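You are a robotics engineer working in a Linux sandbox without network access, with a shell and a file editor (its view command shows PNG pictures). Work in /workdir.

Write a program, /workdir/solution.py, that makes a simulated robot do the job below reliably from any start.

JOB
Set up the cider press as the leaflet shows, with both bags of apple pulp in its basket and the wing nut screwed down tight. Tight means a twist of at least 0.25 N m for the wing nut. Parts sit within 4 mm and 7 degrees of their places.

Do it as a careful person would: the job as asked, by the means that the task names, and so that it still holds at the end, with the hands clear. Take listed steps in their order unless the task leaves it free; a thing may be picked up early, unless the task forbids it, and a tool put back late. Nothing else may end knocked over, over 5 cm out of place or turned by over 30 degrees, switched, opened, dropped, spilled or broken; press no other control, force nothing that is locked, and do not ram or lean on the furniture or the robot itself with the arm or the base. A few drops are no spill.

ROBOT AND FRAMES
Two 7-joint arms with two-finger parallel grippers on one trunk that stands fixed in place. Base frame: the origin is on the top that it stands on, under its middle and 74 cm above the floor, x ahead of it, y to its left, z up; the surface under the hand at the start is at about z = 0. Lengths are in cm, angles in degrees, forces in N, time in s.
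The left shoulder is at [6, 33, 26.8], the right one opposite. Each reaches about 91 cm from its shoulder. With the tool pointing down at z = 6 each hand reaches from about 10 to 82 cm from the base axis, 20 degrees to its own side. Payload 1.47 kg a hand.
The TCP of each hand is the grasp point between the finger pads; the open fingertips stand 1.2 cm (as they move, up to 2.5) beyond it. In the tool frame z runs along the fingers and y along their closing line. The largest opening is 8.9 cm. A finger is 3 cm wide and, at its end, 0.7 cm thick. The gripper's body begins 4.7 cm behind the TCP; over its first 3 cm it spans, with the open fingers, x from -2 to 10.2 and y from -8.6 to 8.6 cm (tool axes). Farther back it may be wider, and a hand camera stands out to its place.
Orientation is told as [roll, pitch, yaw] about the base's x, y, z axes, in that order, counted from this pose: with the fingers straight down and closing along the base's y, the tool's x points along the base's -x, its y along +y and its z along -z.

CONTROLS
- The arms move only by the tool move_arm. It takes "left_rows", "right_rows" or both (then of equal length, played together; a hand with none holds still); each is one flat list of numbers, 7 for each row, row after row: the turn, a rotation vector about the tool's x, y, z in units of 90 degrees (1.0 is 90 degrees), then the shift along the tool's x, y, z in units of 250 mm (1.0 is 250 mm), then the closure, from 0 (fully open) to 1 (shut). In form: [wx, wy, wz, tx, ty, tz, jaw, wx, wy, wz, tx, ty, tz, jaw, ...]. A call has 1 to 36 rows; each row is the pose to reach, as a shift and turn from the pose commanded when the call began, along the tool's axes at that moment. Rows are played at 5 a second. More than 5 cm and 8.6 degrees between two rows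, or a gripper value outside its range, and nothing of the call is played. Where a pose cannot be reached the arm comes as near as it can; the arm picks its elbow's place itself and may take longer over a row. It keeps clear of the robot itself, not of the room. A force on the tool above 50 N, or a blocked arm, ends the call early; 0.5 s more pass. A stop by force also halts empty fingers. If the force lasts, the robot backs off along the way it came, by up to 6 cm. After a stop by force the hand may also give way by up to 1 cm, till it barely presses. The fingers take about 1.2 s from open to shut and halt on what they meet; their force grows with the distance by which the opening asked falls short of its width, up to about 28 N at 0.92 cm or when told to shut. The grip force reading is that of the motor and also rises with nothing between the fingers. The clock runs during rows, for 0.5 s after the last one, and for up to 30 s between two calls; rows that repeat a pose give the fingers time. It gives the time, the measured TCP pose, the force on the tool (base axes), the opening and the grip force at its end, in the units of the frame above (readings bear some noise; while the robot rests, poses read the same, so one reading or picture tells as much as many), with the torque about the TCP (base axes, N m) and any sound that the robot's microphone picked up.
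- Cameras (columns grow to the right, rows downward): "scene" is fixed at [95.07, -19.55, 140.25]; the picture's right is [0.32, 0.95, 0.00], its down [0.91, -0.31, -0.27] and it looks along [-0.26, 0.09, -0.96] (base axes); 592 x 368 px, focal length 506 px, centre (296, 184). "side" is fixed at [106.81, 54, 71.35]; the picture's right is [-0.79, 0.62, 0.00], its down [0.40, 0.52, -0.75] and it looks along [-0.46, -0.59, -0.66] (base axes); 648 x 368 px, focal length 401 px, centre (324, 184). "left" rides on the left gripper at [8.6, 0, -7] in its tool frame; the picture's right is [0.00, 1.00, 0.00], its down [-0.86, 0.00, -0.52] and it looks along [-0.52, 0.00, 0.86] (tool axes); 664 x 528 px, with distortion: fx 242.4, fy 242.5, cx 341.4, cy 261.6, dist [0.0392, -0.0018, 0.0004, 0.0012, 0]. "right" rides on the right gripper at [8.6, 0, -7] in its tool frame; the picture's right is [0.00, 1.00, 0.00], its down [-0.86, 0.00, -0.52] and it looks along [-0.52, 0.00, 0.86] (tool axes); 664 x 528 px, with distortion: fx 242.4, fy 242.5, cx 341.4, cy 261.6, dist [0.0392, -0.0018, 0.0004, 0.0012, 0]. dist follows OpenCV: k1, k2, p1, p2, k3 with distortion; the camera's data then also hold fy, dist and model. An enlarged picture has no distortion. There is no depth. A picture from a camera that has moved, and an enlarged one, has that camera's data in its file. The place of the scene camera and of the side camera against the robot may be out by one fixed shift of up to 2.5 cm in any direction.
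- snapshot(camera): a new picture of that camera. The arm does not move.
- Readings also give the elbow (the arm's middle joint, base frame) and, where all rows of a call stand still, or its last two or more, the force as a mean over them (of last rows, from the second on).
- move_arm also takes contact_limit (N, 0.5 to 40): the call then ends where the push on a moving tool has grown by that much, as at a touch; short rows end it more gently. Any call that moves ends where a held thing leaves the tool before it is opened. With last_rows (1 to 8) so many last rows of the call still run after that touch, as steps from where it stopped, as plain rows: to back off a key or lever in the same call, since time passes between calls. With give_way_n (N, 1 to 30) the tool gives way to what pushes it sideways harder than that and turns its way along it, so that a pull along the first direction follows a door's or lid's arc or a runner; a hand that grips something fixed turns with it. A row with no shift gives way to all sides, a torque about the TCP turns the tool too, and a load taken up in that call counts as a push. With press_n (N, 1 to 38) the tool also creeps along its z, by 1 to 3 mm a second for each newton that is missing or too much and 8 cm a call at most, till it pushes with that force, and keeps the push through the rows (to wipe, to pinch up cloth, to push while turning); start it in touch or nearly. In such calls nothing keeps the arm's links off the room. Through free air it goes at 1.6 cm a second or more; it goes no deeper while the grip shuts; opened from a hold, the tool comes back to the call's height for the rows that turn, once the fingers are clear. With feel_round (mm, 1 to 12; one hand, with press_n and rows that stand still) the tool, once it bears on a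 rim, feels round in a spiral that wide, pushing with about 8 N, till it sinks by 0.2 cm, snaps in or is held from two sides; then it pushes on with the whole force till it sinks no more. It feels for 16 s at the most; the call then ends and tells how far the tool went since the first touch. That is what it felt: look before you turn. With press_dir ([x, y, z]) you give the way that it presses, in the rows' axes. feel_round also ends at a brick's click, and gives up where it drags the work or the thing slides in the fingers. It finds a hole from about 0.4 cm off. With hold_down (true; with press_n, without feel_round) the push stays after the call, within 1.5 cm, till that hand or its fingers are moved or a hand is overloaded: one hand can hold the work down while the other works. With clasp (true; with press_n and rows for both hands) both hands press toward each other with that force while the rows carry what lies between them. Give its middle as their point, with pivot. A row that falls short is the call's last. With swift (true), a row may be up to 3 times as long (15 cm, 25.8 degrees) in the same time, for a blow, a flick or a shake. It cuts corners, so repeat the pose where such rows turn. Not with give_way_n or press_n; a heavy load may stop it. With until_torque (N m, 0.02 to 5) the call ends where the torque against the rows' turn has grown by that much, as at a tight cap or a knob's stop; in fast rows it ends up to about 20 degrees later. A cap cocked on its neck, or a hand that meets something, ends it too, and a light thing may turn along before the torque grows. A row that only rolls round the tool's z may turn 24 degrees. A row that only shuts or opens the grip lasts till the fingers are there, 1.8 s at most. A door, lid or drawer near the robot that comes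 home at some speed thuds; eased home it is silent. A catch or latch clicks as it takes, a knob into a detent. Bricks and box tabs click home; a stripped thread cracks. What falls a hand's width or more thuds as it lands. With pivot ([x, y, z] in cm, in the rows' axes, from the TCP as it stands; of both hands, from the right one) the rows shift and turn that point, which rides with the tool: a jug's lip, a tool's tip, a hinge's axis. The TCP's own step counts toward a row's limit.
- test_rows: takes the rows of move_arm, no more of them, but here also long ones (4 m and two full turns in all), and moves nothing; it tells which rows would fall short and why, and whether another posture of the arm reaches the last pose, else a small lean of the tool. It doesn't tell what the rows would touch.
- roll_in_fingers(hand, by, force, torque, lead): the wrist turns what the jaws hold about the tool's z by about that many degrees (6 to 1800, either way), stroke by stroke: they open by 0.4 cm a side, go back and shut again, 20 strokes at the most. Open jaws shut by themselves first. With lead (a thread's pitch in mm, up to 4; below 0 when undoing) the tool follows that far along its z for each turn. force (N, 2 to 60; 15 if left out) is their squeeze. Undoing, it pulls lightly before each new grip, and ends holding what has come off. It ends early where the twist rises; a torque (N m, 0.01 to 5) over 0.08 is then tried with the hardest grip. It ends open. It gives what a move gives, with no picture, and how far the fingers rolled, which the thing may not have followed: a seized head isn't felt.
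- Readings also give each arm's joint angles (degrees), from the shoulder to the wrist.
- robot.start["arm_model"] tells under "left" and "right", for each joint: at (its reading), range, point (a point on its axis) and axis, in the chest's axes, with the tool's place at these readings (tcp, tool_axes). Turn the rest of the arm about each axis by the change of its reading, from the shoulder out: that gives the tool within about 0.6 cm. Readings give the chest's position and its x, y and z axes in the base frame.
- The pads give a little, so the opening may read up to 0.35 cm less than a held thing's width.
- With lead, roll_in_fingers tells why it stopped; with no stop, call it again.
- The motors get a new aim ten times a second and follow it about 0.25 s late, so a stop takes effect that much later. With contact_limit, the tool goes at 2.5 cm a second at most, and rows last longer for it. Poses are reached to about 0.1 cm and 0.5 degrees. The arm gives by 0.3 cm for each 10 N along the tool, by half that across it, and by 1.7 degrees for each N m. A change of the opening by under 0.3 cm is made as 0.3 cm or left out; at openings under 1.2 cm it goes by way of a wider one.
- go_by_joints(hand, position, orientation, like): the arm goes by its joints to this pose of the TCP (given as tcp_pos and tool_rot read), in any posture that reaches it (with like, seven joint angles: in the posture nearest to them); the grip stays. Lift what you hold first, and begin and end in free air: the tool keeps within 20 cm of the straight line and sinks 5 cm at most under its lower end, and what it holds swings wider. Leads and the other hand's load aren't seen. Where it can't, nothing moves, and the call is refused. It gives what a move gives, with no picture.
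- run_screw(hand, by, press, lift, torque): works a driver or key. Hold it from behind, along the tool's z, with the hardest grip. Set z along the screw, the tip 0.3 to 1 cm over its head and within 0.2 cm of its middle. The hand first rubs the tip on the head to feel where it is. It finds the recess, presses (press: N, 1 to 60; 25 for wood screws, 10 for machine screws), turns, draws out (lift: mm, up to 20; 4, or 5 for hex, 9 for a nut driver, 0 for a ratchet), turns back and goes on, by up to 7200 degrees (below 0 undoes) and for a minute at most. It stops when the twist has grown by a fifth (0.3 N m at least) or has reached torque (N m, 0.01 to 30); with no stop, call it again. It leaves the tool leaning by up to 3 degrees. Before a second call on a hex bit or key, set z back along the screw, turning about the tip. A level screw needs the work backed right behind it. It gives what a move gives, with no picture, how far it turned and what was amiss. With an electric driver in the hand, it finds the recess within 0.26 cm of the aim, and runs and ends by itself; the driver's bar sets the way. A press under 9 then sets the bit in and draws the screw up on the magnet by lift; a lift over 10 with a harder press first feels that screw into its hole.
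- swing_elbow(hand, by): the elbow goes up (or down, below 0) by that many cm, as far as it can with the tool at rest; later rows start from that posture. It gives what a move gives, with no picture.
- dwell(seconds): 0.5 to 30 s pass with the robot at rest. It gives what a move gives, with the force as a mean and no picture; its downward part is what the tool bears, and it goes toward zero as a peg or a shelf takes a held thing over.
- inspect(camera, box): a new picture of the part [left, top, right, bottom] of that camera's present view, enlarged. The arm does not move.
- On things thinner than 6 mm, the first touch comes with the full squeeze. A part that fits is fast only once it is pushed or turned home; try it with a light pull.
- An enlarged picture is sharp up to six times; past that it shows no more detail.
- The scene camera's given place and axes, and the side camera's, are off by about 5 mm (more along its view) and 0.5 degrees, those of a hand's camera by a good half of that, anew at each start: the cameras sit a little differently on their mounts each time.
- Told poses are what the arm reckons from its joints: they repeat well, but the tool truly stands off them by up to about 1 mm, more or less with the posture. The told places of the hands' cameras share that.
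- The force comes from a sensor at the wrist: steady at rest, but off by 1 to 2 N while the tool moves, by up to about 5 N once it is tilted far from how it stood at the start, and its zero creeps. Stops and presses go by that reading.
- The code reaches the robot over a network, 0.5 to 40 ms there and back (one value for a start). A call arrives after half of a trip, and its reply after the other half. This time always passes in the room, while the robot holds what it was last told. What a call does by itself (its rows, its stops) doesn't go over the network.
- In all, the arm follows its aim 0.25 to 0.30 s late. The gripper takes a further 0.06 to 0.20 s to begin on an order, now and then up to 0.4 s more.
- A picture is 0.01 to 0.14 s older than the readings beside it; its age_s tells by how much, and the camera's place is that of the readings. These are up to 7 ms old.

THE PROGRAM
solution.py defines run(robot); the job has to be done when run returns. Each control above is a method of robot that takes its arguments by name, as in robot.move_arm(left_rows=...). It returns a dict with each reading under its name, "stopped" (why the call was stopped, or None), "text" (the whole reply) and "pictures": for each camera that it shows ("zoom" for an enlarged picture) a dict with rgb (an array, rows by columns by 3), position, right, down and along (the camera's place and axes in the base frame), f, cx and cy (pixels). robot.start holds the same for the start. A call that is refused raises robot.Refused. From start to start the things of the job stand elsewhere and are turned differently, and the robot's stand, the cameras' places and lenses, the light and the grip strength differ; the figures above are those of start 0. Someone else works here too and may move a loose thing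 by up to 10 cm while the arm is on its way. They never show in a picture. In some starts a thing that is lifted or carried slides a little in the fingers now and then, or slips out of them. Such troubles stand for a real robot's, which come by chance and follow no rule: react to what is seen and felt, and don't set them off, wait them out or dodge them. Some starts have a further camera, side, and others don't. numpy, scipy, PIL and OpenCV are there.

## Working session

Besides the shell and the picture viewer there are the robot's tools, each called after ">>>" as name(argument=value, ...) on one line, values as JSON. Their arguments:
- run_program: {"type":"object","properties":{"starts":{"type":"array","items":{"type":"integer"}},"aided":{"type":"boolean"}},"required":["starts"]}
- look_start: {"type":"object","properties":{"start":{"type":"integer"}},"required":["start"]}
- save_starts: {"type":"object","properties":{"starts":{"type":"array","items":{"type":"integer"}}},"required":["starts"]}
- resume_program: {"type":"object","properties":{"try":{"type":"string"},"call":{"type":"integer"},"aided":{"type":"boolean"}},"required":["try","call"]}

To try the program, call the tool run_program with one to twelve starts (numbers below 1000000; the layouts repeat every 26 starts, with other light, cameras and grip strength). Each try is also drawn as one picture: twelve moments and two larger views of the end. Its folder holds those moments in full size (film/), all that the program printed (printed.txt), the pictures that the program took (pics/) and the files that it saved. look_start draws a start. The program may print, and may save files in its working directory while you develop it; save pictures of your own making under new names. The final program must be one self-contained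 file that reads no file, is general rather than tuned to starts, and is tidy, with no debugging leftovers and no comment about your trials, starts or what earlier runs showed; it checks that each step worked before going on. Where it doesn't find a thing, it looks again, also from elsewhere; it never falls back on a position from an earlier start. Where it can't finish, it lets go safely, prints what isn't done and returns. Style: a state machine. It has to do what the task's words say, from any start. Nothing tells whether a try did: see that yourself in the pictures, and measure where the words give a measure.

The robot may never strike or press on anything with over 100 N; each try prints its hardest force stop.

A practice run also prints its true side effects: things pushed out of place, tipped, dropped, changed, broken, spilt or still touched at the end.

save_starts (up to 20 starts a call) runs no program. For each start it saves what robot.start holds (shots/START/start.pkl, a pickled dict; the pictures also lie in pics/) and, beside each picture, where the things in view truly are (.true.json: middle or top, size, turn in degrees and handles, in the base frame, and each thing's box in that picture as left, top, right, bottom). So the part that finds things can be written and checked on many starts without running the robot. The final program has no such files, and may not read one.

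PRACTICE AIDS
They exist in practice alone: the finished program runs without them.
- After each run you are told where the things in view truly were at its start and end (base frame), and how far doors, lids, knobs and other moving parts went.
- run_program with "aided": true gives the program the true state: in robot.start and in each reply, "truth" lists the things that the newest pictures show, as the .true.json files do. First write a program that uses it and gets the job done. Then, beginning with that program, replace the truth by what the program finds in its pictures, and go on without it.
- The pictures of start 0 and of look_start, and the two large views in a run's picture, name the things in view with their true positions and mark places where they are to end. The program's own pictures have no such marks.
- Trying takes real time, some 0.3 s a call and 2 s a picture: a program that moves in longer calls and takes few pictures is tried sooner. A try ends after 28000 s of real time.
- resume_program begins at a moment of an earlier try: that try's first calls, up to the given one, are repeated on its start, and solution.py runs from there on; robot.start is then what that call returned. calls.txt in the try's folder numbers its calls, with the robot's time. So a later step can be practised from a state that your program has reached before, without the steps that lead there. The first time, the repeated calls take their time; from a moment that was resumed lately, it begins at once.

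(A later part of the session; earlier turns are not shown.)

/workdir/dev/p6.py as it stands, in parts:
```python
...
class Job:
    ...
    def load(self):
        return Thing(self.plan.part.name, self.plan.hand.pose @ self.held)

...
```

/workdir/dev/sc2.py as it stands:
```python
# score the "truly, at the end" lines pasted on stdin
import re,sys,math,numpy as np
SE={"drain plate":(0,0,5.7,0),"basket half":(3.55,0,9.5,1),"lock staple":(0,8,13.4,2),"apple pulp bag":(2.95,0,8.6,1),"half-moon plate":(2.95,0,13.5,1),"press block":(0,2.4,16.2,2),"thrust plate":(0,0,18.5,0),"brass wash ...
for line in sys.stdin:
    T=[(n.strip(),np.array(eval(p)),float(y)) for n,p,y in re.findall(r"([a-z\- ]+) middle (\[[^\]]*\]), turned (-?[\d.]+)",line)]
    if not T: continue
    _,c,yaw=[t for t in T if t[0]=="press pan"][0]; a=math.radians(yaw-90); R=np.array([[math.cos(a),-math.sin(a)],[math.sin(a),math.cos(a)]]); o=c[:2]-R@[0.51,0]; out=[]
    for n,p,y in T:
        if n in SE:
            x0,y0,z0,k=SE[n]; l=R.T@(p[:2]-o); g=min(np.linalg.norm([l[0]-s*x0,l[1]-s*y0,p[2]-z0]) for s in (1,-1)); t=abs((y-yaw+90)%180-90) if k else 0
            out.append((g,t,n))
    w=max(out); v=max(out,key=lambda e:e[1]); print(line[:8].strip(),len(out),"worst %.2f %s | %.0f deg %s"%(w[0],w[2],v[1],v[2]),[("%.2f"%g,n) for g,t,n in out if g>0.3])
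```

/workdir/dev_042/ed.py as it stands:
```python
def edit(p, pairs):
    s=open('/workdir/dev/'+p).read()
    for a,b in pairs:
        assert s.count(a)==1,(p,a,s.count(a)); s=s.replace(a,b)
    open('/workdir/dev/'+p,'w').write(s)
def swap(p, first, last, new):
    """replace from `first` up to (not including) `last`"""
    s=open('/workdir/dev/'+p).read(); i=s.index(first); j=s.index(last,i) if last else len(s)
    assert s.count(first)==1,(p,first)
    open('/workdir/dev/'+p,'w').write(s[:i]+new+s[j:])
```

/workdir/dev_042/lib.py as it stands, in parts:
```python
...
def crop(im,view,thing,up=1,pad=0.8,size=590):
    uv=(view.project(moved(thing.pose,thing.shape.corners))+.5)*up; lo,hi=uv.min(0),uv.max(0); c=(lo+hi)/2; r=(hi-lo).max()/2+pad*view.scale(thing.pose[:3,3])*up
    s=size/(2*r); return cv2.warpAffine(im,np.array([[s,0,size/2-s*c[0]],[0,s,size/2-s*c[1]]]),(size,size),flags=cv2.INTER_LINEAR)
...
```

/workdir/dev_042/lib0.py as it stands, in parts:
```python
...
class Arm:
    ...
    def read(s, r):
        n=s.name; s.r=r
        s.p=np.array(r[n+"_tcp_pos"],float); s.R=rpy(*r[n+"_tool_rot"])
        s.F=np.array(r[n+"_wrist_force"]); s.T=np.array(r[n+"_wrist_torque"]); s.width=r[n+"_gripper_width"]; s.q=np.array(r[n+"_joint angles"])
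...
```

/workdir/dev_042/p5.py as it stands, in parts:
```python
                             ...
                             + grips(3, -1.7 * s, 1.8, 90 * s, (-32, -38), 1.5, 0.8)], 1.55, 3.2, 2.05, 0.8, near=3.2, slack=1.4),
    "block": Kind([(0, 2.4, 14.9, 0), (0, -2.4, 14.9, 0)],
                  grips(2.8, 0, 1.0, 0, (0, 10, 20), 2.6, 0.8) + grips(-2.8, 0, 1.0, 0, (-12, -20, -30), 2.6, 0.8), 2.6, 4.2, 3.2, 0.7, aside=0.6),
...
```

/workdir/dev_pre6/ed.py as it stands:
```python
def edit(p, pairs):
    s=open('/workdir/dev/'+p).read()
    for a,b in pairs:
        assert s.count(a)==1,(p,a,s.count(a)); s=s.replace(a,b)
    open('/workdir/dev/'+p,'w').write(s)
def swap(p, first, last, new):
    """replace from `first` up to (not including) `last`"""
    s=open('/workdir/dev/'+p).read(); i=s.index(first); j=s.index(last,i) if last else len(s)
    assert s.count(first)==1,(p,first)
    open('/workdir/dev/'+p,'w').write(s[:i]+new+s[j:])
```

View /workdir/v/a.png

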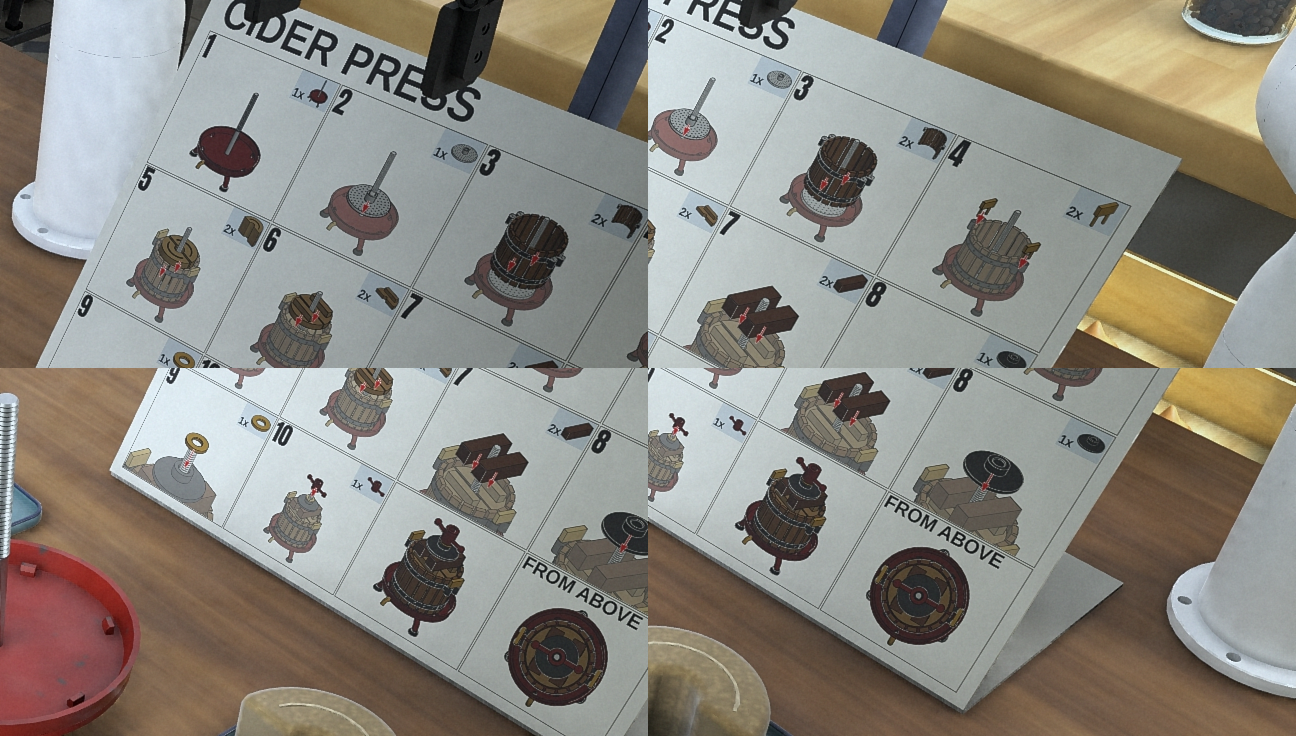

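View /workdir/v/b.png

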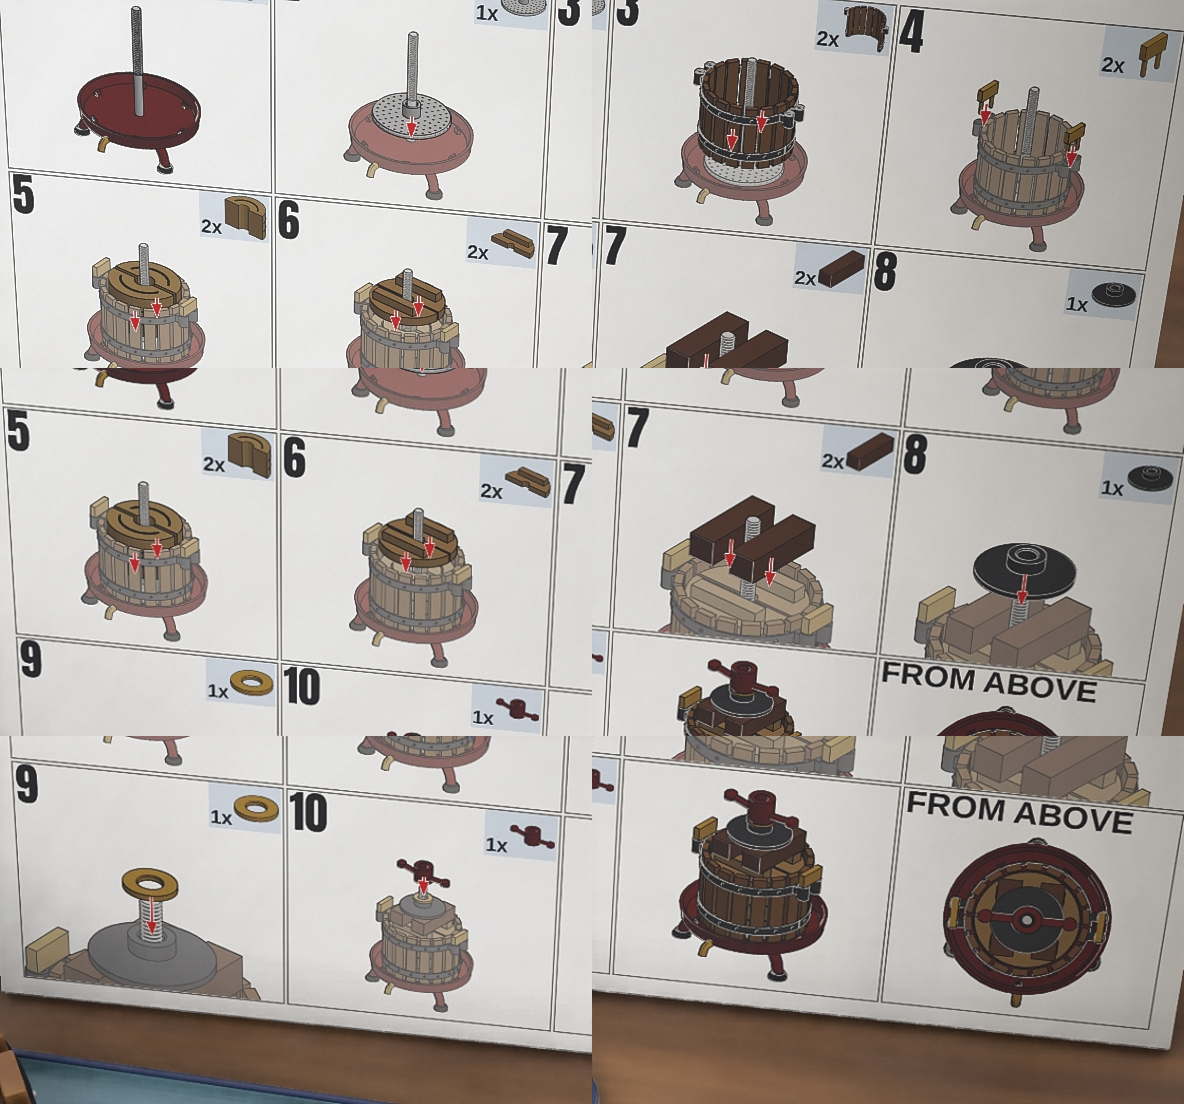

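```bash
cd /workdir && python - <<'E'
from PIL import Image
m=Image.open('runs/003_start1/pics/011_zoom.png').crop((340,90,530,280)).resize((1140,1140),Image.LANCZOS)
import numpy as np
a=np.array(m).astype(float)
a=255*(a/255)**0.55
Image.fromarray(a.astype('uint8')).save('v/a.png')
E
```

```text
(no output)
```

View /workdir/v/a.png

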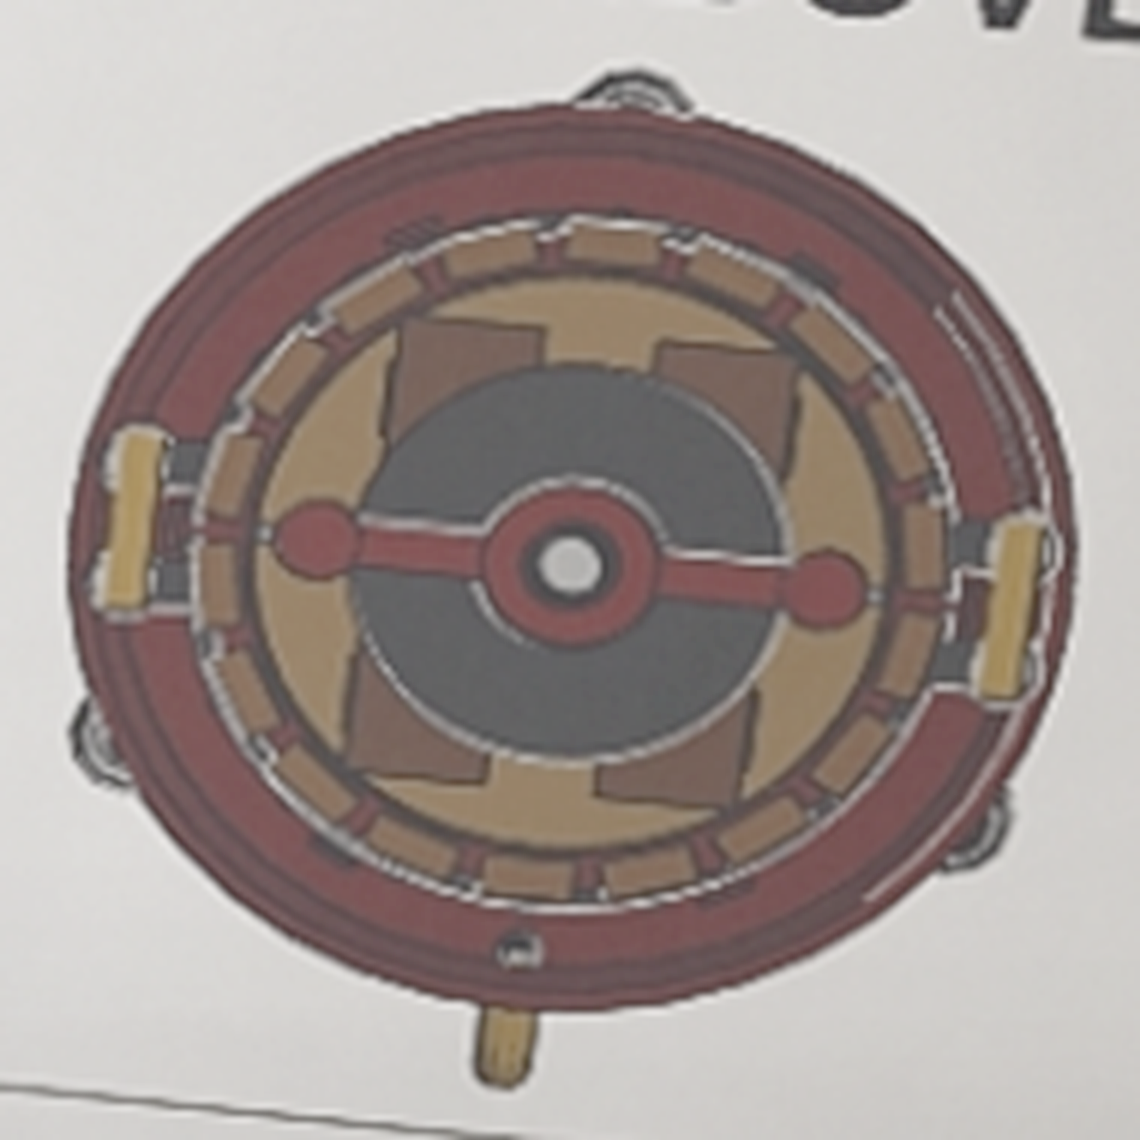

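```bash
cd /workdir && python - <<'E'
exec(open('dev/ed.py').read())
edit('p5.py',[('[(0, 2.4, 14.9, 0), (0, -2.4, 14.9, 0)]','[(0, 2.35, 14.9, 0), (0, -2.35, 14.9, 0)]')])
E
sed -i 's/"press block":(0,2.4,16.2,2)/"press block":(0,2.31,16.2,2)/' dev/sc2.py; grep -n "2\.4" dev/score.py; ls shots/5 shots/5/pics; python - <<'E'
import json,glob
for f in sorted(glob.glob('/workdir/shots/5/pics/*scene*.true.json')):
    d=json.load(open(f))
    for t in (d if isinstance(d,list) else d.get('things',d)): print(t)
from PIL import Image
fs=sorted(glob.glob('/workdir/shots/5/pics/*.png')); print(fs)
W=Image.new('RGB',(1330,900))
for i,f in enumerate(fs): W.paste(Image.open(f),((i%2)*665,(i//2)*530))
W.save('/workdir/v/a.png')
E
```

```text
shots/5:
pics
start.pkl

shots/5/pics:
000_left.json
000_left.png
000_left.true.json
000_right.json
000_right.png
000_right.true.json
000_scene.json
000_scene.png
000_scene.true.json
000_side.json
000_side.png
000_side.true.json
{'name': 'press pan', 'centre': [54.0, 0.4, 11.1], 'size': [18.2, 20.6, 22.6], 'yaw': 137.0, 'tilt': 0, 'foot_top_z': [-0.2, 22.4], 'box': [232, 113, 296, 177]}
{'name': 'drain plate', 'centre': [62.5, -21.3, 1.6], 'size': [11.7, 11.7, 2.4], 'yaw': 147.0, 'tilt': 0, 'foot_top_z': [0.4, 2.8]}
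{'name': 'basket half', 'centre': [64.1, -45.0, 5.0], 'size': [17.5, 6.8, 10.0], 'yaw': 171.0, 'tilt': 0, 'foot_top_z': [0.0, 10.0], 'box': [365, 222, 422, 262]}
{'name': 'lock staple', 'centre': [89.9, -15.0, 2.7], 'size': [0.8, 3.6, 4.2], 'yaw': 147.0, 'tilt': 0, 'foot_top_z': [0.6, 4.8], 'box': [391, 101, 396, 115]}
{'name': 'apple pulp bag', 'centre': [33.0, 6.7, 3.9], 'size': [11.2, 5.3, 7.0], 'yaw': 133.0, 'tilt': 0, 'foot_top_z': [0.4, 7.4], 'box': [173, 165, 209, 187]}
{'name': 'half-moon plate', 'centre': [21.3, 17.7, 1.8], 'size': [11.5, 5.6, 2.8], 'yaw': 136.0, 'tilt': 0, 'foot_top_z': [0.4, 3.2], 'box': [122, 164, 162, 185]}
{'name': 'press block', 'centre': [73.7, -9.5, 1.7], 'size': [2.6, 9.2, 2.6], 'yaw': 147.0, 'tilt': 0, 'foot_top_z': [0.4, 3.0], 'box': [332, 114, 345, 145]}
{'name': 'basket half', 'centre': [80.9, -21.9, 5.4], 'size': [17.5, 6.8, 10.0], 'yaw': 147.0, 'tilt': 0, 'foot_top_z': [0.4, 10.4], 'box': [356, 128, 420, 159]}
{'name': 'lock staple', 'centre': [84.0, -11.2, 2.7], 'size': [0.8, 3.6, 4.2], 'yaw': 147.0, 'tilt': 0, 'foot_top_z': [0.6, 4.8], 'box': [367, 104, 372, 118]}
{'name': 'apple pulp bag', 'centre': [39.8, 13.6, 3.9], 'size': [11.2, 5.3, 7.0], 'yaw': 136.0, 'tilt': 0, 'foot_top_z': [0.4, 7.4], 'box': [176, 132, 218, 155]}
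{'name': 'half-moon plate', 'centre': [27.6, 24.1, 1.8], 'size': [11.5, 5.6, 2.8], 'yaw': 136.0, 'tilt': 0, 'foot_top_z': [0.4, 3.2], 'box': [125, 134, 165, 155]}
{'name': 'press block', 'centre': [68.7, -6.2, 1.7], 'size': [2.6, 9.2, 2.6], 'yaw': 147.0, 'tilt': 0, 'foot_top_z': [0.4, 3.0], 'box': [312, 117, 324, 149]}
{'name': 'thrust plate', 'centre': [48.4, 20.2, 1.4], 'size': [8.0, 8.0, 2.0], 'yaw': 136.0, 'tilt': 0, 'foot_top_z': [0.4, 2.4], 'box': [194, 97, 221, 124]}
{'name': 'brass washer', 'centre': [41.9, 26.5, 1.4], 'size': [3.4, 3.4, 0.4], 'yaw': 136.0, 'tilt': 0, 'foot_top_z': [1.2, 1.6], 'box': [171, 102, 182, 113]}
{'name': 'wing nut', 'centre': [34.6, 33.3, 2.0], 'size': [10.8, 3.2, 3.2], 'yaw': 136.0, 'tilt': 0, 'foot_top_z': [0.4, 3.6], 'box': [123, 101, 148, 112]}
{'name': 'press leaflet', 'centre': [48.7, -18.6, 10.1], 'size': [42.0, 19.3, 26.5], 'yaw': 149.0, 'tilt': 112, 'foot_top_z': [-3.8, 23.9], 'box': [202, 142, 371, 257]}
['/workdir/shots/5/pics/000_left.png', '/workdir/shots/5/pics/000_right.png', '/workdir/shots/5/pics/000_scene.png', '/workdir/shots/5/pics/000_side.png']
```

View /workdir/v/a.png

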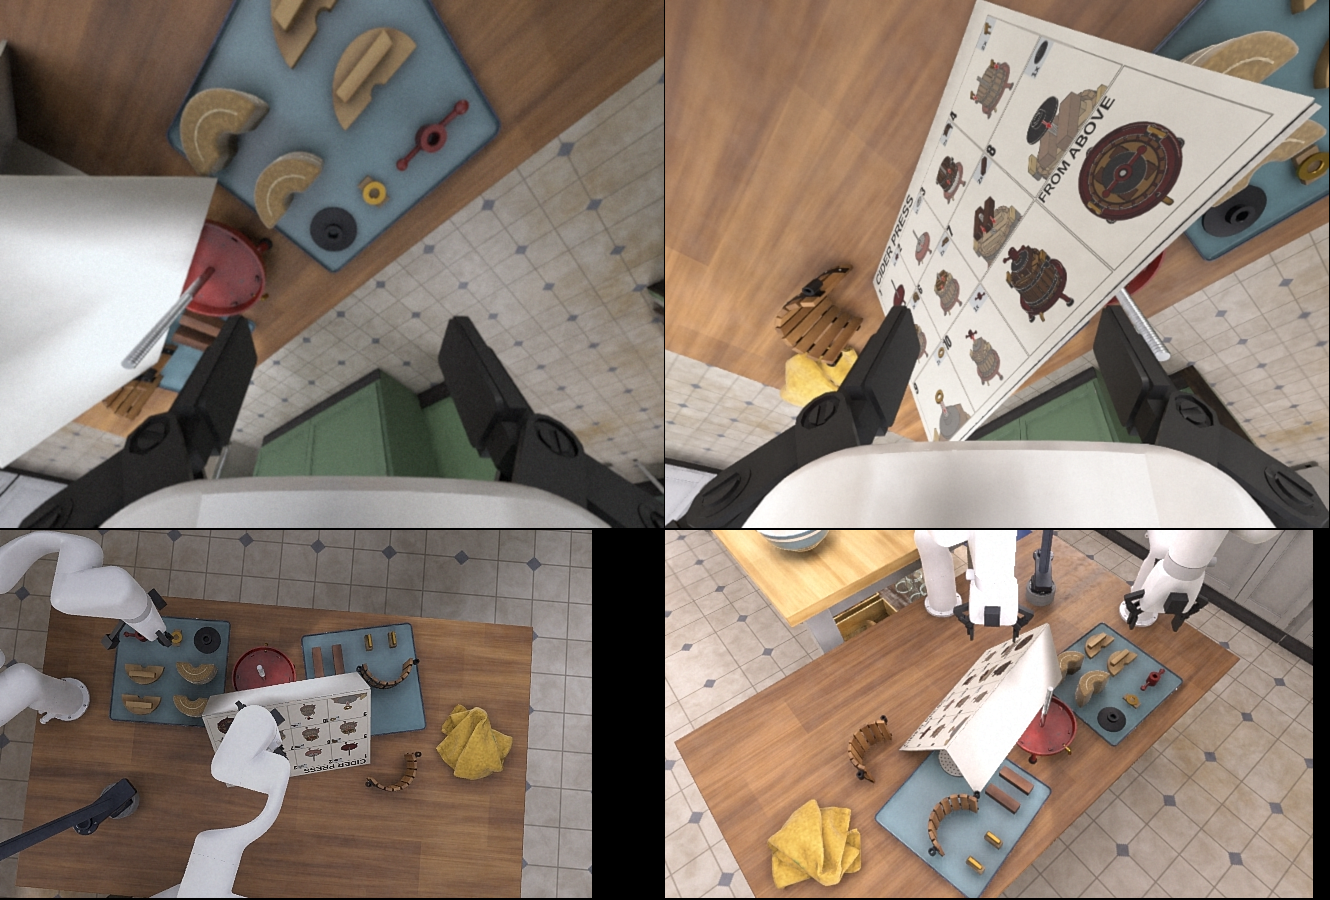

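```bash
cd /workdir && sed -n 288,340p dev/p6.py; ./build.sh dev
```

```text
            plan.hand.set_opening(min(FULL_OPENING, max(plan.hand.opening + 1.0, plan.kind.release)), 3)
            self.upset.add(part.name)
            if plan.seat and np.linalg.norm((self.target(0) - plan.hand.pose)[:2, 3]) < 2:
                self.count_as_seated()
            else:
                if np.linalg.norm((load.pose - part.pose)[:2, 3]) > 1.5:
                    part.pose, part.holder = frame(*load.pose[:2, 3], TRAY_FLOOR, yaw_of(load.pose)), None
                self.loose.append(part)
                self.held = None
        for hand in self.hands:
            hand.park(self.relief())

    # ---- states

    def prepare(self):
        for hand in self.hands:
            hand.closure = 0.0
            hand.follow([raised(hand.pose, max(0, 38 - hand.pose[2, 3]))])
            hand.unfold(hand.rest)
        return self.find_press

    def find_press(self):
        """Find the pan, and the leaflet, which the arms have to keep clear of."""
        found = None
        for count, view in enumerate(self.lookouts()):
            for match, leaflet in search(view, "leaflet", TABLE[2:4] + TABLE[8:10], 14, 0)[:1] if not self.leaflet else ():
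                note("leaflet", [view], leaflet, match)  #dbg
                self.leaflet = leaflet if match > 0.5 else None
            for match, rim in search(view, "pan rim", TABLE, 12, 0)[:1] if not found else ():
                note("pan", [view], rim, match)  #dbg
                found, self.pan_seen_afar = (rim if match > (0.3 if self.seated else 0.4) else None), count == 0
            if found and (self.leaflet or count >= 2):
                break
        if not found:
            print("The press pan is not to be seen.")
            return self.withdraw
        self.pan = self.pan or Thing("pan", found.pose)
        self.move_press(frame(*found.pose[:3, 3], yaw_of(self.pan.pose)))
        return self.calibrate

    def calibrate(self):
        """Look at the pan from many sides, to learn both where it stands and how each arm and its camera truly sit."""
        middle, results = self.pan.pose[:3, 3].copy(), {}
        for hand in self.hands:
            hand.watch(middle + [0, 0, 18])
            self.other(hand).neighbour = hand.skeleton()
            hand.correct(np.eye(4), np.eye(4))
        for hand, offset in itertools.product(self.hands, (0, 25, -25)):
            views = []
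            for turn, tilt, z, aside in CALIBRATION_VIEWS if hand not in results else ():
                goal = hand.aimed(middle, turn + offset, tilt, z, aside)
                if hand.flight(hand.pose, goal, self.relief(), hand.outline()):
                    self.fly(hand, goal)
2049 ../solution.py
```

>>> run_program(starts=[31,39,43,12], aided=true)

```text
start 31: the program ran to its end; ended at 3582 s after 2289 calls; force stops 0; side effects: none; picture: runs/043_start31/film.png
truly, at the start (base frame, cm): press pan middle [54.0, 0.4, 11.1], turned 137.0 degrees; drain plate middle [62.5, -21.3, 1.6], turned 147.0 degrees; basket half middle [64.1, -45.0, 5.0], turned 171.0 degrees; lock staple middle [89.9, -15.0, 2.7], turned 147.0 degrees; apple pulp bag middle [33.0, 6.7, 3.9], turned 133.0 degrees; half-moon plate middle [21.3, 17.7, 1.8], turned 136.0 degrees; press block middle [73.7, -9.5, 1.7], turned 147.0 degrees; basket half middle [80.9, -21.9, 5.4], turned 147.0 degrees; lock staple middle [84.0, -11.1, 2.7], turned 147.0 degrees; apple pulp bag middle [39.8, 13.6, 3.9], turned 136.0 degrees; half-moon plate middle [27.6, 24.1, 1.8], turned 136.0 degrees; press block middle [68.7, -6.2, 1.7], turned 147.0 degrees; thrust plate middle [48.4, 20.2, 1.4], turned 136.0 degrees; brass washer middle [41.9, 26.5, 1.4], turned 136.0 degrees; wing nut middle [34.6, 33.3, 2.0], turned 136.0 degrees; press leaflet middle [48.7, -18.6, 10.1], turned 149.0 degrees
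truly, at the end (base frame, cm): press pan middle [54.0, 0.4, 11.1], turned 137.0 degrees; drain plate middle [62.5, -21.3, 1.6], turned 147.0 degrees; basket half middle [64.1, -45.0, 5.0], turned 171.0 degrees; lock staple middle [89.9, -15.0, 2.7], turned 147.0 degrees; apple pulp bag middle [33.0, 6.7, 3.9], turned 133.0 degrees; half-moon plate middle [21.3, 17.7, 1.8], turned 136.0 degrees; press block middle [73.7, -9.5, 1.7], turned 147.0 degrees; basket half middle [80.9, -21.9, 5.4], turned 147.0 degrees; lock staple middle [84.0, -11.1, 2.7], turned 147.0 degrees; apple pulp bag middle [39.8, 13.6, 3.9], turned 136.0 degrees; half-moon plate middle [27.6, 24.1, 1.8], turned 136.0 degrees; press block middle [68.7, -6.2, 1.7], turned 147.0 degrees; thrust plate middle [48.4, 20.2, 1.4], turned 136.0 degrees; brass washer middle [41.9, 26.5, 1.4], turned 136.0 degrees; wing nut middle [34.6, 33.3, 2.0], turned 136.0 degrees
Setback in 'calibrate': the views of the pan do not agree.
Setback in 'calibrate': the views of the pan do not agree.
Setback in 'calibrate': the views of the pan do not agree.
Setback in 'calibrate': the views of the pan do not agree.
Setback in 'calibrate': the views of the pan do not agree.
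Setback in 'calibrate': the views of the pan do not agree.
Setback in 'calibrate': the views of the pan do not agree.
Setback in 'calibrate': the views of the pan do not agree.
Setback in 'calibrate': the views of the pan do not agree.
Setback in 'calibrate': the views of the pan do not agree.
Setback in 'calibrate': the views of the pan do not agree.
Setback in 'calibrate': the views of the pan do not agree.
Setback in 'calibrate': the views of the pan do not agree.
Setback in 'calibrate': the views of the pan do not agree.
Setback in 'calibrate': the views of the pan do not agree.
Setback in 'calibrate': the views of the pan do not agree.
Setback in 'calibrate': the views of the pan do not agree.
Setback in 'calibrate': the views of the pan do not agree.
Setback in 'calibrate': the views of the pan do not agree.
Setback in 'calibrate': the views of the pan do not agree.
Setback in 'calibrate': the views of the pan do not agree.
Not done: 1 x drain plate not in place; 2 x basket half not in place; 2 x staple not in place; 2 x bag not in place; 2 x half-moon plate not in place; 2 x block not in place; 1 x thrust plate not in place; 1 x washer not in place; 1 x wing nut not in place; wing nut not tight.

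start 39: the program ran to its end; ended at 1060 s after 566 calls; force stops 0; side effects: none; picture: runs/043_start39/film.png
truly, at the start (base frame, cm): press pan middle [54.4, 6.4, 11.1], turned 91.0 degrees; drain plate middle [39.1, -15.7, 1.6], turned 90.0 degrees; basket half middle [38.1, -31.3, 5.4], turned 90.0 degrees; lock staple middle [59.3, -35.2, 2.7], turned 90.0 degrees; apple pulp bag middle [35.3, 22.5, 3.5], turned 103.0 degrees; half-moon plate middle [44.1, 43.0, 1.8], turned 90.0 degrees; press block middle [55.1, -18.7, 1.7], turned 90.0 degrees; basket half middle [48.6, -31.4, 5.4], turned 90.0 degrees; lock staple middle [59.3, -28.2, 2.7], turned 90.0 degrees; apple pulp bag middle [54.1, 27.0, 3.9], turned 90.0 degrees; half-moon plate middle [53.1, 43.0, 1.8], turned 90.0 degrees; press block middle [55.1, -12.7, 1.7], turned 90.0 degrees; thrust plate middle [64.8, 25.5, 1.4], turned 90.0 degrees; brass washer middle [64.8, 34.5, 1.4], turned 90.0 degrees; wing nut middle [64.5, 44.5, 2.0], turned 90.0 degrees; press leaflet middle [16.9, -0.5, 13.3], turned 91.0 degrees
truly, at the end (base frame, cm): press pan middle [54.4, 6.4, 11.1], turned 91.0 degrees; drain plate middle [53.8, 6.4, 5.7], turned 142.0 degrees; basket half middle [57.6, 6.6, 9.5], turned -88.0 degrees; lock staple middle [53.8, 14.5, 13.4], turned 91.0 degrees; apple pulp bag middle [50.8, 6.3, 8.6], turned 89.0 degrees; half-moon plate middle [51.1, 6.4, 13.5], turned 92.0 degrees; press block middle [53.9, 8.8, 16.2], turned 91.0 degrees; basket half middle [50.5, 6.4, 9.5], turned 91.0 degrees; lock staple middle [54.2, -1.5, 13.4], turned 90.0 degrees; apple pulp bag middle [56.8, 6.5, 8.6], turned -89.0 degrees; half-moon plate middle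 [57.0, 6.5, 13.5], turned -88.0 degrees; press block middle [54.0, 4.2, 16.2], turned 91.0 degrees; thrust plate middle [53.9, 6.4, 18.5], turned 93.0 degrees; brass washer middle [54.0, 6.4, 19.7], turned 92.0 degrees; wing nut middle [53.9, 6.4, 21.5], turned 3.0 degrees
Setback in 'carry': the right arm was stopped: stopped in row 4 (right hand): the held thing left the tool; the commanded pose is now the measured one.
Setback in 'grasp': the left arm was stopped: stopped in row 5 (left hand): the held thing left the tool; the commanded pose is now the measured one.
The press is set up and the wing nut is tight.

start 43: the program ran to its end; ended at 997 s after 559 calls; force stops 0; side effects: none; picture: runs/043_start43/film.png
truly, at the start (base frame, cm): press pan middle [49.4, 6.6, 11.1], turned 92.0 degrees; drain plate middle [47.4, -16.1, 1.6], turned 93.0 degrees; basket half middle [47.3, -31.8, 5.4], turned 93.0 degrees; lock staple middle [68.7, -34.5, 2.7], turned 93.0 degrees; apple pulp bag middle [30.5, 39.9, 3.5], turned -119.0 degrees; half-moon plate middle [44.1, 43.0, 1.8], turned 90.0 degrees; press block middle [63.6, -18.2, 1.7], turned 93.0 degrees; basket half middle [57.8, -31.2, 5.4], turned 93.0 degrees; lock staple middle [68.3, -27.5, 2.7], turned 93.0 degrees; apple pulp bag middle [54.1, 27.0, 3.9], turned 90.0 degrees; half-moon plate middle [57.1, 41.2, 1.8], turned -103.0 degrees; press block middle [63.3, -12.2, 1.7], turned 93.0 degrees; thrust plate middle [64.8, 25.5, 1.4], turned 90.0 degrees; brass washer middle [64.8, 34.5, 1.4], turned 90.0 degrees; wing nut middle [64.5, 44.5, 2.0], turned 90.0 degrees; press leaflet middle [20.4, 0.9, 13.3], turned 94.0 degrees
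truly, at the end (base frame, cm): press pan middle [49.4, 6.6, 11.1], turned 92.0 degrees; drain plate middle [48.9, 6.5, 5.7], turned 111.0 degrees; basket half middle [45.1, 6.6, 9.5], turned 92.0 degrees; lock staple middle [49.0, -1.3, 13.4], turned 90.0 degrees; apple pulp bag middle [51.7, 6.8, 8.6], turned -86.0 degrees; half-moon plate middle [45.8, 6.5, 13.5], turned 92.0 degrees; press block middle [48.8, 9.0, 16.2], turned 92.0 degrees; basket half middle [52.3, 6.7, 9.5], turned -88.0 degrees; lock staple middle [48.4, 14.6, 13.4], turned 90.0 degrees; apple pulp bag middle [45.9, 6.4, 8.6], turned 92.0 degrees; half-moon plate middle [51.8, 6.8, 13.5], turned -87.0 degrees; press block middle [49.0, 4.4, 16.2], turned 92.0 degrees; thrust plate middle [48.9, 6.6, 18.5], turned 92.0 degrees; brass washer middle [48.8, 6.6, 19.7], turned 92.0 degrees; wing nut middle [48.9, 6.6, 21.5], turned -5.0 degrees
Setback in 'grasp': the block is not where it was.
The press is set up and the wing nut is tight.

start 12: the program ran to its end; ended at 970 s after 526 calls; force stops 0; side effects: none; picture: runs/043_start12/film.png
truly, at the start (base frame, cm): press pan middle [48.6, 7.9, 11.1], turned 87.0 degrees; drain plate middle [42.2, -14.9, 1.6], turned 98.0 degrees; basket half middle [43.3, -30.6, 5.4], turned 98.0 degrees; lock staple middle [64.8, -31.6, 2.7], turned 98.0 degrees; apple pulp bag middle [44.6, 27.0, 3.9], turned 90.0 degrees; half-moon plate middle [43.1, 44.5, 1.8], turned 48.0 degrees; press block middle [58.5, -15.8, 1.7], turned 98.0 degrees; basket half middle [53.7, -29.2, 5.4], turned 98.0 degrees; lock staple middle [63.9, -24.6, 2.7], turned 98.0 degrees; apple pulp bag middle [54.1, 27.0, 3.9], turned 90.0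 degrees; half-moon plate middle [57.2, 43.8, 1.8], turned -88.0 degrees; press block middle [57.7, -9.8, 1.7], turned 98.0 degrees; thrust plate middle [64.8, 25.5, 1.4], turned 90.0 degrees; brass washer middle [64.8, 34.5, 1.4], turned 90.0 degrees; wing nut middle [64.5, 44.5, 2.0], turned 90.0 degrees; press leaflet middle [17.3, -4.1, 13.3], turned 87.0 degrees
truly, at the end (base frame, cm): press pan middle [48.6, 7.9, 11.1], turned 87.0 degrees; drain plate middle [48.1, 7.8, 5.7], turned 107.0 degrees; basket half middle [44.6, 8.1, 9.5], turned 87.0 degrees; lock staple middle [47.7, -0.2, 13.4], turned 87.0 degrees; apple pulp bag middle [45.0, 7.9, 8.6], turned 89.0 degrees; half-moon plate middle [45.2, 8.0, 13.5], turned 88.0 degrees; press block middle [48.3, 10.2, 16.2], turned 88.0 degrees; basket half middle [51.7, 7.7, 9.5], turned -93.0 degrees; lock staple middle [48.6, 15.8, 13.4], turned 87.0 degrees; apple pulp bag middle [51.0, 7.7, 8.6], turned -92.0 degrees; half-moon plate middle [51.1, 7.7, 13.5], turned -92.0 degrees; press block middle [48.1, 5.5, 16.2], turned 88.0 degrees; thrust plate middle [48.2, 7.8, 18.5], turned 87.0 degrees; brass washer middle [48.2, 7.8, 19.7], turned 87.0 degrees; wing nut middle [48.1, 7.9, 21.5], turned -5.0 degrees
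The press is set up and the wing nut is tight.
```

```bash
cd /workdir && python dev/sc2.py <<'E'
39 press pan middle [54.4, 6.4, 11.1], turned 91.0 degrees; drain plate middle [53.8, 6.4, 5.7], turned 142.0 degrees; basket half middle [57.6, 6.6, 9.5], turned -88.0 degrees; lock staple middle [53.8, 14.5, 13.4], turned 91.0 degrees; apple pulp bag middle [50.8, 6.3, 8.6], turned 89.0 degrees; half-moon plate middle [51.1, 6.4, 13.5], turned 92.0 degrees; press block middle [53.9, 8.8, 16.2], turned 91.0 degrees; basket half middle [50.5, 6.4, 9.5], turned 91.0 degrees; lock staple middle [54.2, -1.5, 13.4], turned 90.0 degrees; apple pulp bag middle [56.8, 6.5, 8.6], turned -89.0 degrees; half-moon plate middle [57.0, 6.5, 13.5], turned -88.0 degrees; press block middle [54.0, 4.2, 16.2], turned 91.0 degrees; thrust plate middle [53.9, 6.4, 18.5], turned 93.0 degrees; brass washer middle [54.0, 6.4, 19.7], turned 92.0 degrees; wing nut middle [53.9, 6.4, 21.5], turned 3.0 degrees
E
python dev/sc2.py <<'E'
39: press pan middle [54.4, 6.4, 11.1], turned 91.0 degrees; drain plate middle [53.8, 6.4, 5.7], turned 142.0 degrees; basket half middle [57.6, 6.6, 9.5], turned -88.0 degrees; lock staple middle [53.8, 14.5, 13.4], turned 91.0 degrees; apple pulp bag middle [50.8, 6.3, 8.6], turned 89.0 degrees; half-moon plate middle [51.1, 6.4, 13.5], turned 92.0 degrees; press block middle [53.9, 8.8, 16.2], turned 91.0 degrees; basket half middle [50.5, 6.4, 9.5], turned 91.0 degrees; lock staple middle [54.2, -1.5, 13.4], turned 90.0 degrees; apple pulp bag middle [56.8, 6.5, 8.6], turned -89.0 degrees; half-moon plate middle [57.0, 6.5, 13.5], turned -88.0 degrees; press block middle [54.0, 4.2, 16.2], turned 91.0 degrees; thrust plate middle [53.9, 6.4, 18.5], turned 93.0 degrees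; brass washer middle [54.0, 6.4, 19.7], turned 92.0 degrees; wing nut middle [53.9, 6.4, 21.5], turned 3.0 degrees
43: press pan middle [49.4, 6.6, 11.1], turned 92.0 degrees; drain plate middle [48.9, 6.5, 5.7], turned 111.0 degrees; basket half middle [45.1, 6.6, 9.5], turned 92.0 degrees; lock staple middle [49.0, -1.3, 13.4], turned 90.0 degrees; apple pulp bag middle [51.7, 6.8, 8.6], turned -86.0 degrees; half-moon plate middle [45.8, 6.5, 13.5], turned 92.0 degrees; press block middle [48.8, 9.0, 16.2], turned 92.0 degrees; basket half middle [52.3, 6.7, 9.5], turned -88.0 degrees; lock staple middle [48.4, 14.6, 13.4], turned 90.0 degrees; apple pulp bag middle [45.9, 6.4, 8.6], turned 92.0 degrees; half-moon plate middle [51.8, 6.8, 13.5], turned -87.0 degrees; press block middle [49.0, 4.4, 16.2], turned 92.0 degrees; thrust plate middle [48.9, 6.6, 18.5], turned 92.0 degrees; brass washer middle [48.8, 6.6, 19.7], turned 92.0 degrees; wing nut middle [48.9, 6.6, 21.5], turned -5.0 degrees
12: press pan middle [48.6, 7.9, 11.1], turned 87.0 degrees; drain plate middle [48.1, 7.8, 5.7], turned 107.0 degrees; basket half middle [44.6, 8.1, 9.5], turned 87.0 degrees; lock staple middle [47.7, -0.2, 13.4], turned 87.0 degrees; apple pulp bag middle [45.0, 7.9, 8.6], turned 89.0 degrees; half-moon plate middle [45.2, 8.0, 13.5], turned 88.0 degrees; press block middle [48.3, 10.2, 16.2], turned 88.0 degrees; basket half middle [51.7, 7.7, 9.5], turned -93.0 degrees; lock staple middle [48.6, 15.8, 13.4], turned 87.0 degrees; apple pulp bag middle [51.0, 7.7, 8.6], turned -92.0 degrees; half-moon plate middle [51.1, 7.7, 13.5], turned -92.0 degrees; press block middle [48.1, 5.5, 16.2], turned 88.0 degrees; thrust plate middle [48.2, 7.8, 18.5], turned 87.0 degrees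; brass washer middle [48.2, 7.8, 19.7], turned 87.0 degrees; wing nut middle [48.1, 7.9, 21.5], turned -5.0 degrees
E
ls runs/043_start31; head -40 runs/043_start31/dbg.txt; cat dev/score.py
```

```text
39 press 14 worst 0.22 basket half | 2 deg apple pulp bag []
39: pres 14 worst 0.22 basket half | 2 deg apple pulp bag []
43: pres 14 worst 0.28 basket half | 2 deg lock staple []
12: pres 14 worst 0.23 apple pulp bag | 2 deg apple pulp bag []
calls.txt
dbg.txt
film
film.png
log.pkl
pics
printed.txt
solution.py
[0 s, call 0, cpu 0] prepare
[9 s, call 4, cpu 0] find_press
    leaflet leaflet         m 0.47
    pan     pan rim         m 0.34 | err -0.18 -0.98  0.00 y  0.0 tilt 0/0
    leaflet leaflet         m 0.75
    pan     pan rim         m 0.45 | err -0.37  0.39  0.00 y  0.0 tilt 0/0
[13 s, call 25, cpu 5] calibrate
    cal     pan             m 0.55 | err -0.03  0.07  0.00 y  0.1 tilt 0/0
    cal     pan             m 0.55 | err -0.05  0.07  0.00 y  0.1 tilt 0/0
    cal     pan             m 0.55 | err -0.03  0.06  0.00 y  0.2 tilt 0/0
    cal     pan             m 0.55 | err  0.01 -0.07  0.00 y  0.1 tilt 0/0
    cal     pan             m 0.55 | err -0.00 -0.08  0.00 y  0.1 tilt 0/0
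    cal     pan             m 0.55 | err -0.01 -0.07  0.00 y  0.2 tilt 0/0
      SETBACK calibrate the views of the pan do not agree
[164 s, call 108, cpu 33] recover
[174 s, call 109, cpu 33] find_press
    pan     pan rim         m 0.34 | err -0.18 -0.98  0.00 y  0.0 tilt 0/0
    pan     pan rim         m 0.46 | err -0.37  0.38  0.00 y  0.0 tilt 0/0
[182 s, call 132, cpu 37] calibrate
    cal     pan             m 0.56 | err -0.04  0.08  0.00 y  0.1 tilt 0/0
    cal     pan             m 0.54 | err -0.05  0.09  0.00 y  0.2 tilt 0/0
    cal     pan             m 0.55 | err -0.03  0.08  0.00 y  0.2 tilt 0/0
    cal     pan             m 0.55 | err -0.01 -0.07  0.00 y  0.2 tilt 0/0
    cal     pan             m 0.55 | err -0.00 -0.07  0.00 y  0.2 tilt 0/0
    cal     pan             m 0.55 | err  0.00 -0.07  0.00 y  0.3 tilt 0/0
      SETBACK calibrate the views of the pan do not agree
[332 s, call 217, cpu 64] recover
[343 s, call 218, cpu 64] find_press
    pan     pan rim         m 0.34 | err -0.18 -0.98  0.00 y  0.0 tilt 0/0
    pan     pan rim         m 0.45 | err -0.38  0.41  0.00 y  0.0 tilt 0/0
[350 s, call 241, cpu 67] calibrate
    cal     pan             m 0.55 | err -0.04  0.07  0.00 y  0.1 tilt 0/0
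    cal     pan             m 0.55 | err -0.05  0.08  0.00 y  0.1 tilt 0/0
    cal     pan             m 0.55 | err -0.04  0.08  0.00 y  0.3 tilt 0/0
    cal     pan             m 0.55 | err -0.00 -0.06  0.00 y  0.2 tilt 0/0
    cal     pan             m 0.54 | err  0.01 -0.10  0.00 y  0.2 tilt 0/0
    cal     pan             m 0.55 | err -0.00 -0.07  0.00 y  0.2 tilt 0/0
      SETBACK calibrate the views of the pan do not agree
[502 s, call 326, cpu 93] recover
[512 s, call 327, cpu 93] find_press
exec(open('/workdir/dev/lib.py').read())
SEATS={n:[frame(*s) for s in k.seats] for n,k in KINDS.items()}; SEATS["wing nut"]=[frame(0,0,19.9)]
def score(ts):
    pan=[t for t in ts if t.name=="pan"][0]; rows=[]
    for t in ts:
        if t.name not in SEATS: continue
        best=None
        for s in SEATS[t.name]:
            P=pan.pose@s; off={"basket half":3.55,"bag":2.95,"half-moon plate":2.95}.get(t.name,0)
            r=rel(P@frame(off),t.pose@frame(off),ANY_TURN if t.name in("wing nut","washer") else t.shape.symmetry)
            d=np.linalg.norm(r[:3])
            if best is None or d<best[0]: best=(d,r)
        rows.append((t.name,best[0],best[1][3],t.tilt,best[1]))
    return rows
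if __name__=="__main__":
  for d in sorted(glob.glob(f'/workdir/runs/{sys.argv[1]}_start*')):
    try: L=pickle.load(open(d+'/log.pkl','rb'))
    except Exception: print(d,'no log'); continue
    F=[e for e in L if e['tag']=='final']
    if not F: print(d[-8:],'unfinished'); continue
    ts=true_things(F[-1]['truth']); rows=score(ts)
    print(d[-8:],len(rows),' '.join(f"{n[:3]} {g:.2f}/{y:.0f}"+("!" if g>0.4 or abs(y)>7 or tl>7 else "") for n,g,y,tl,r in sorted(rows,key=lambda r:list(KINDS).index(r[0]))))
```

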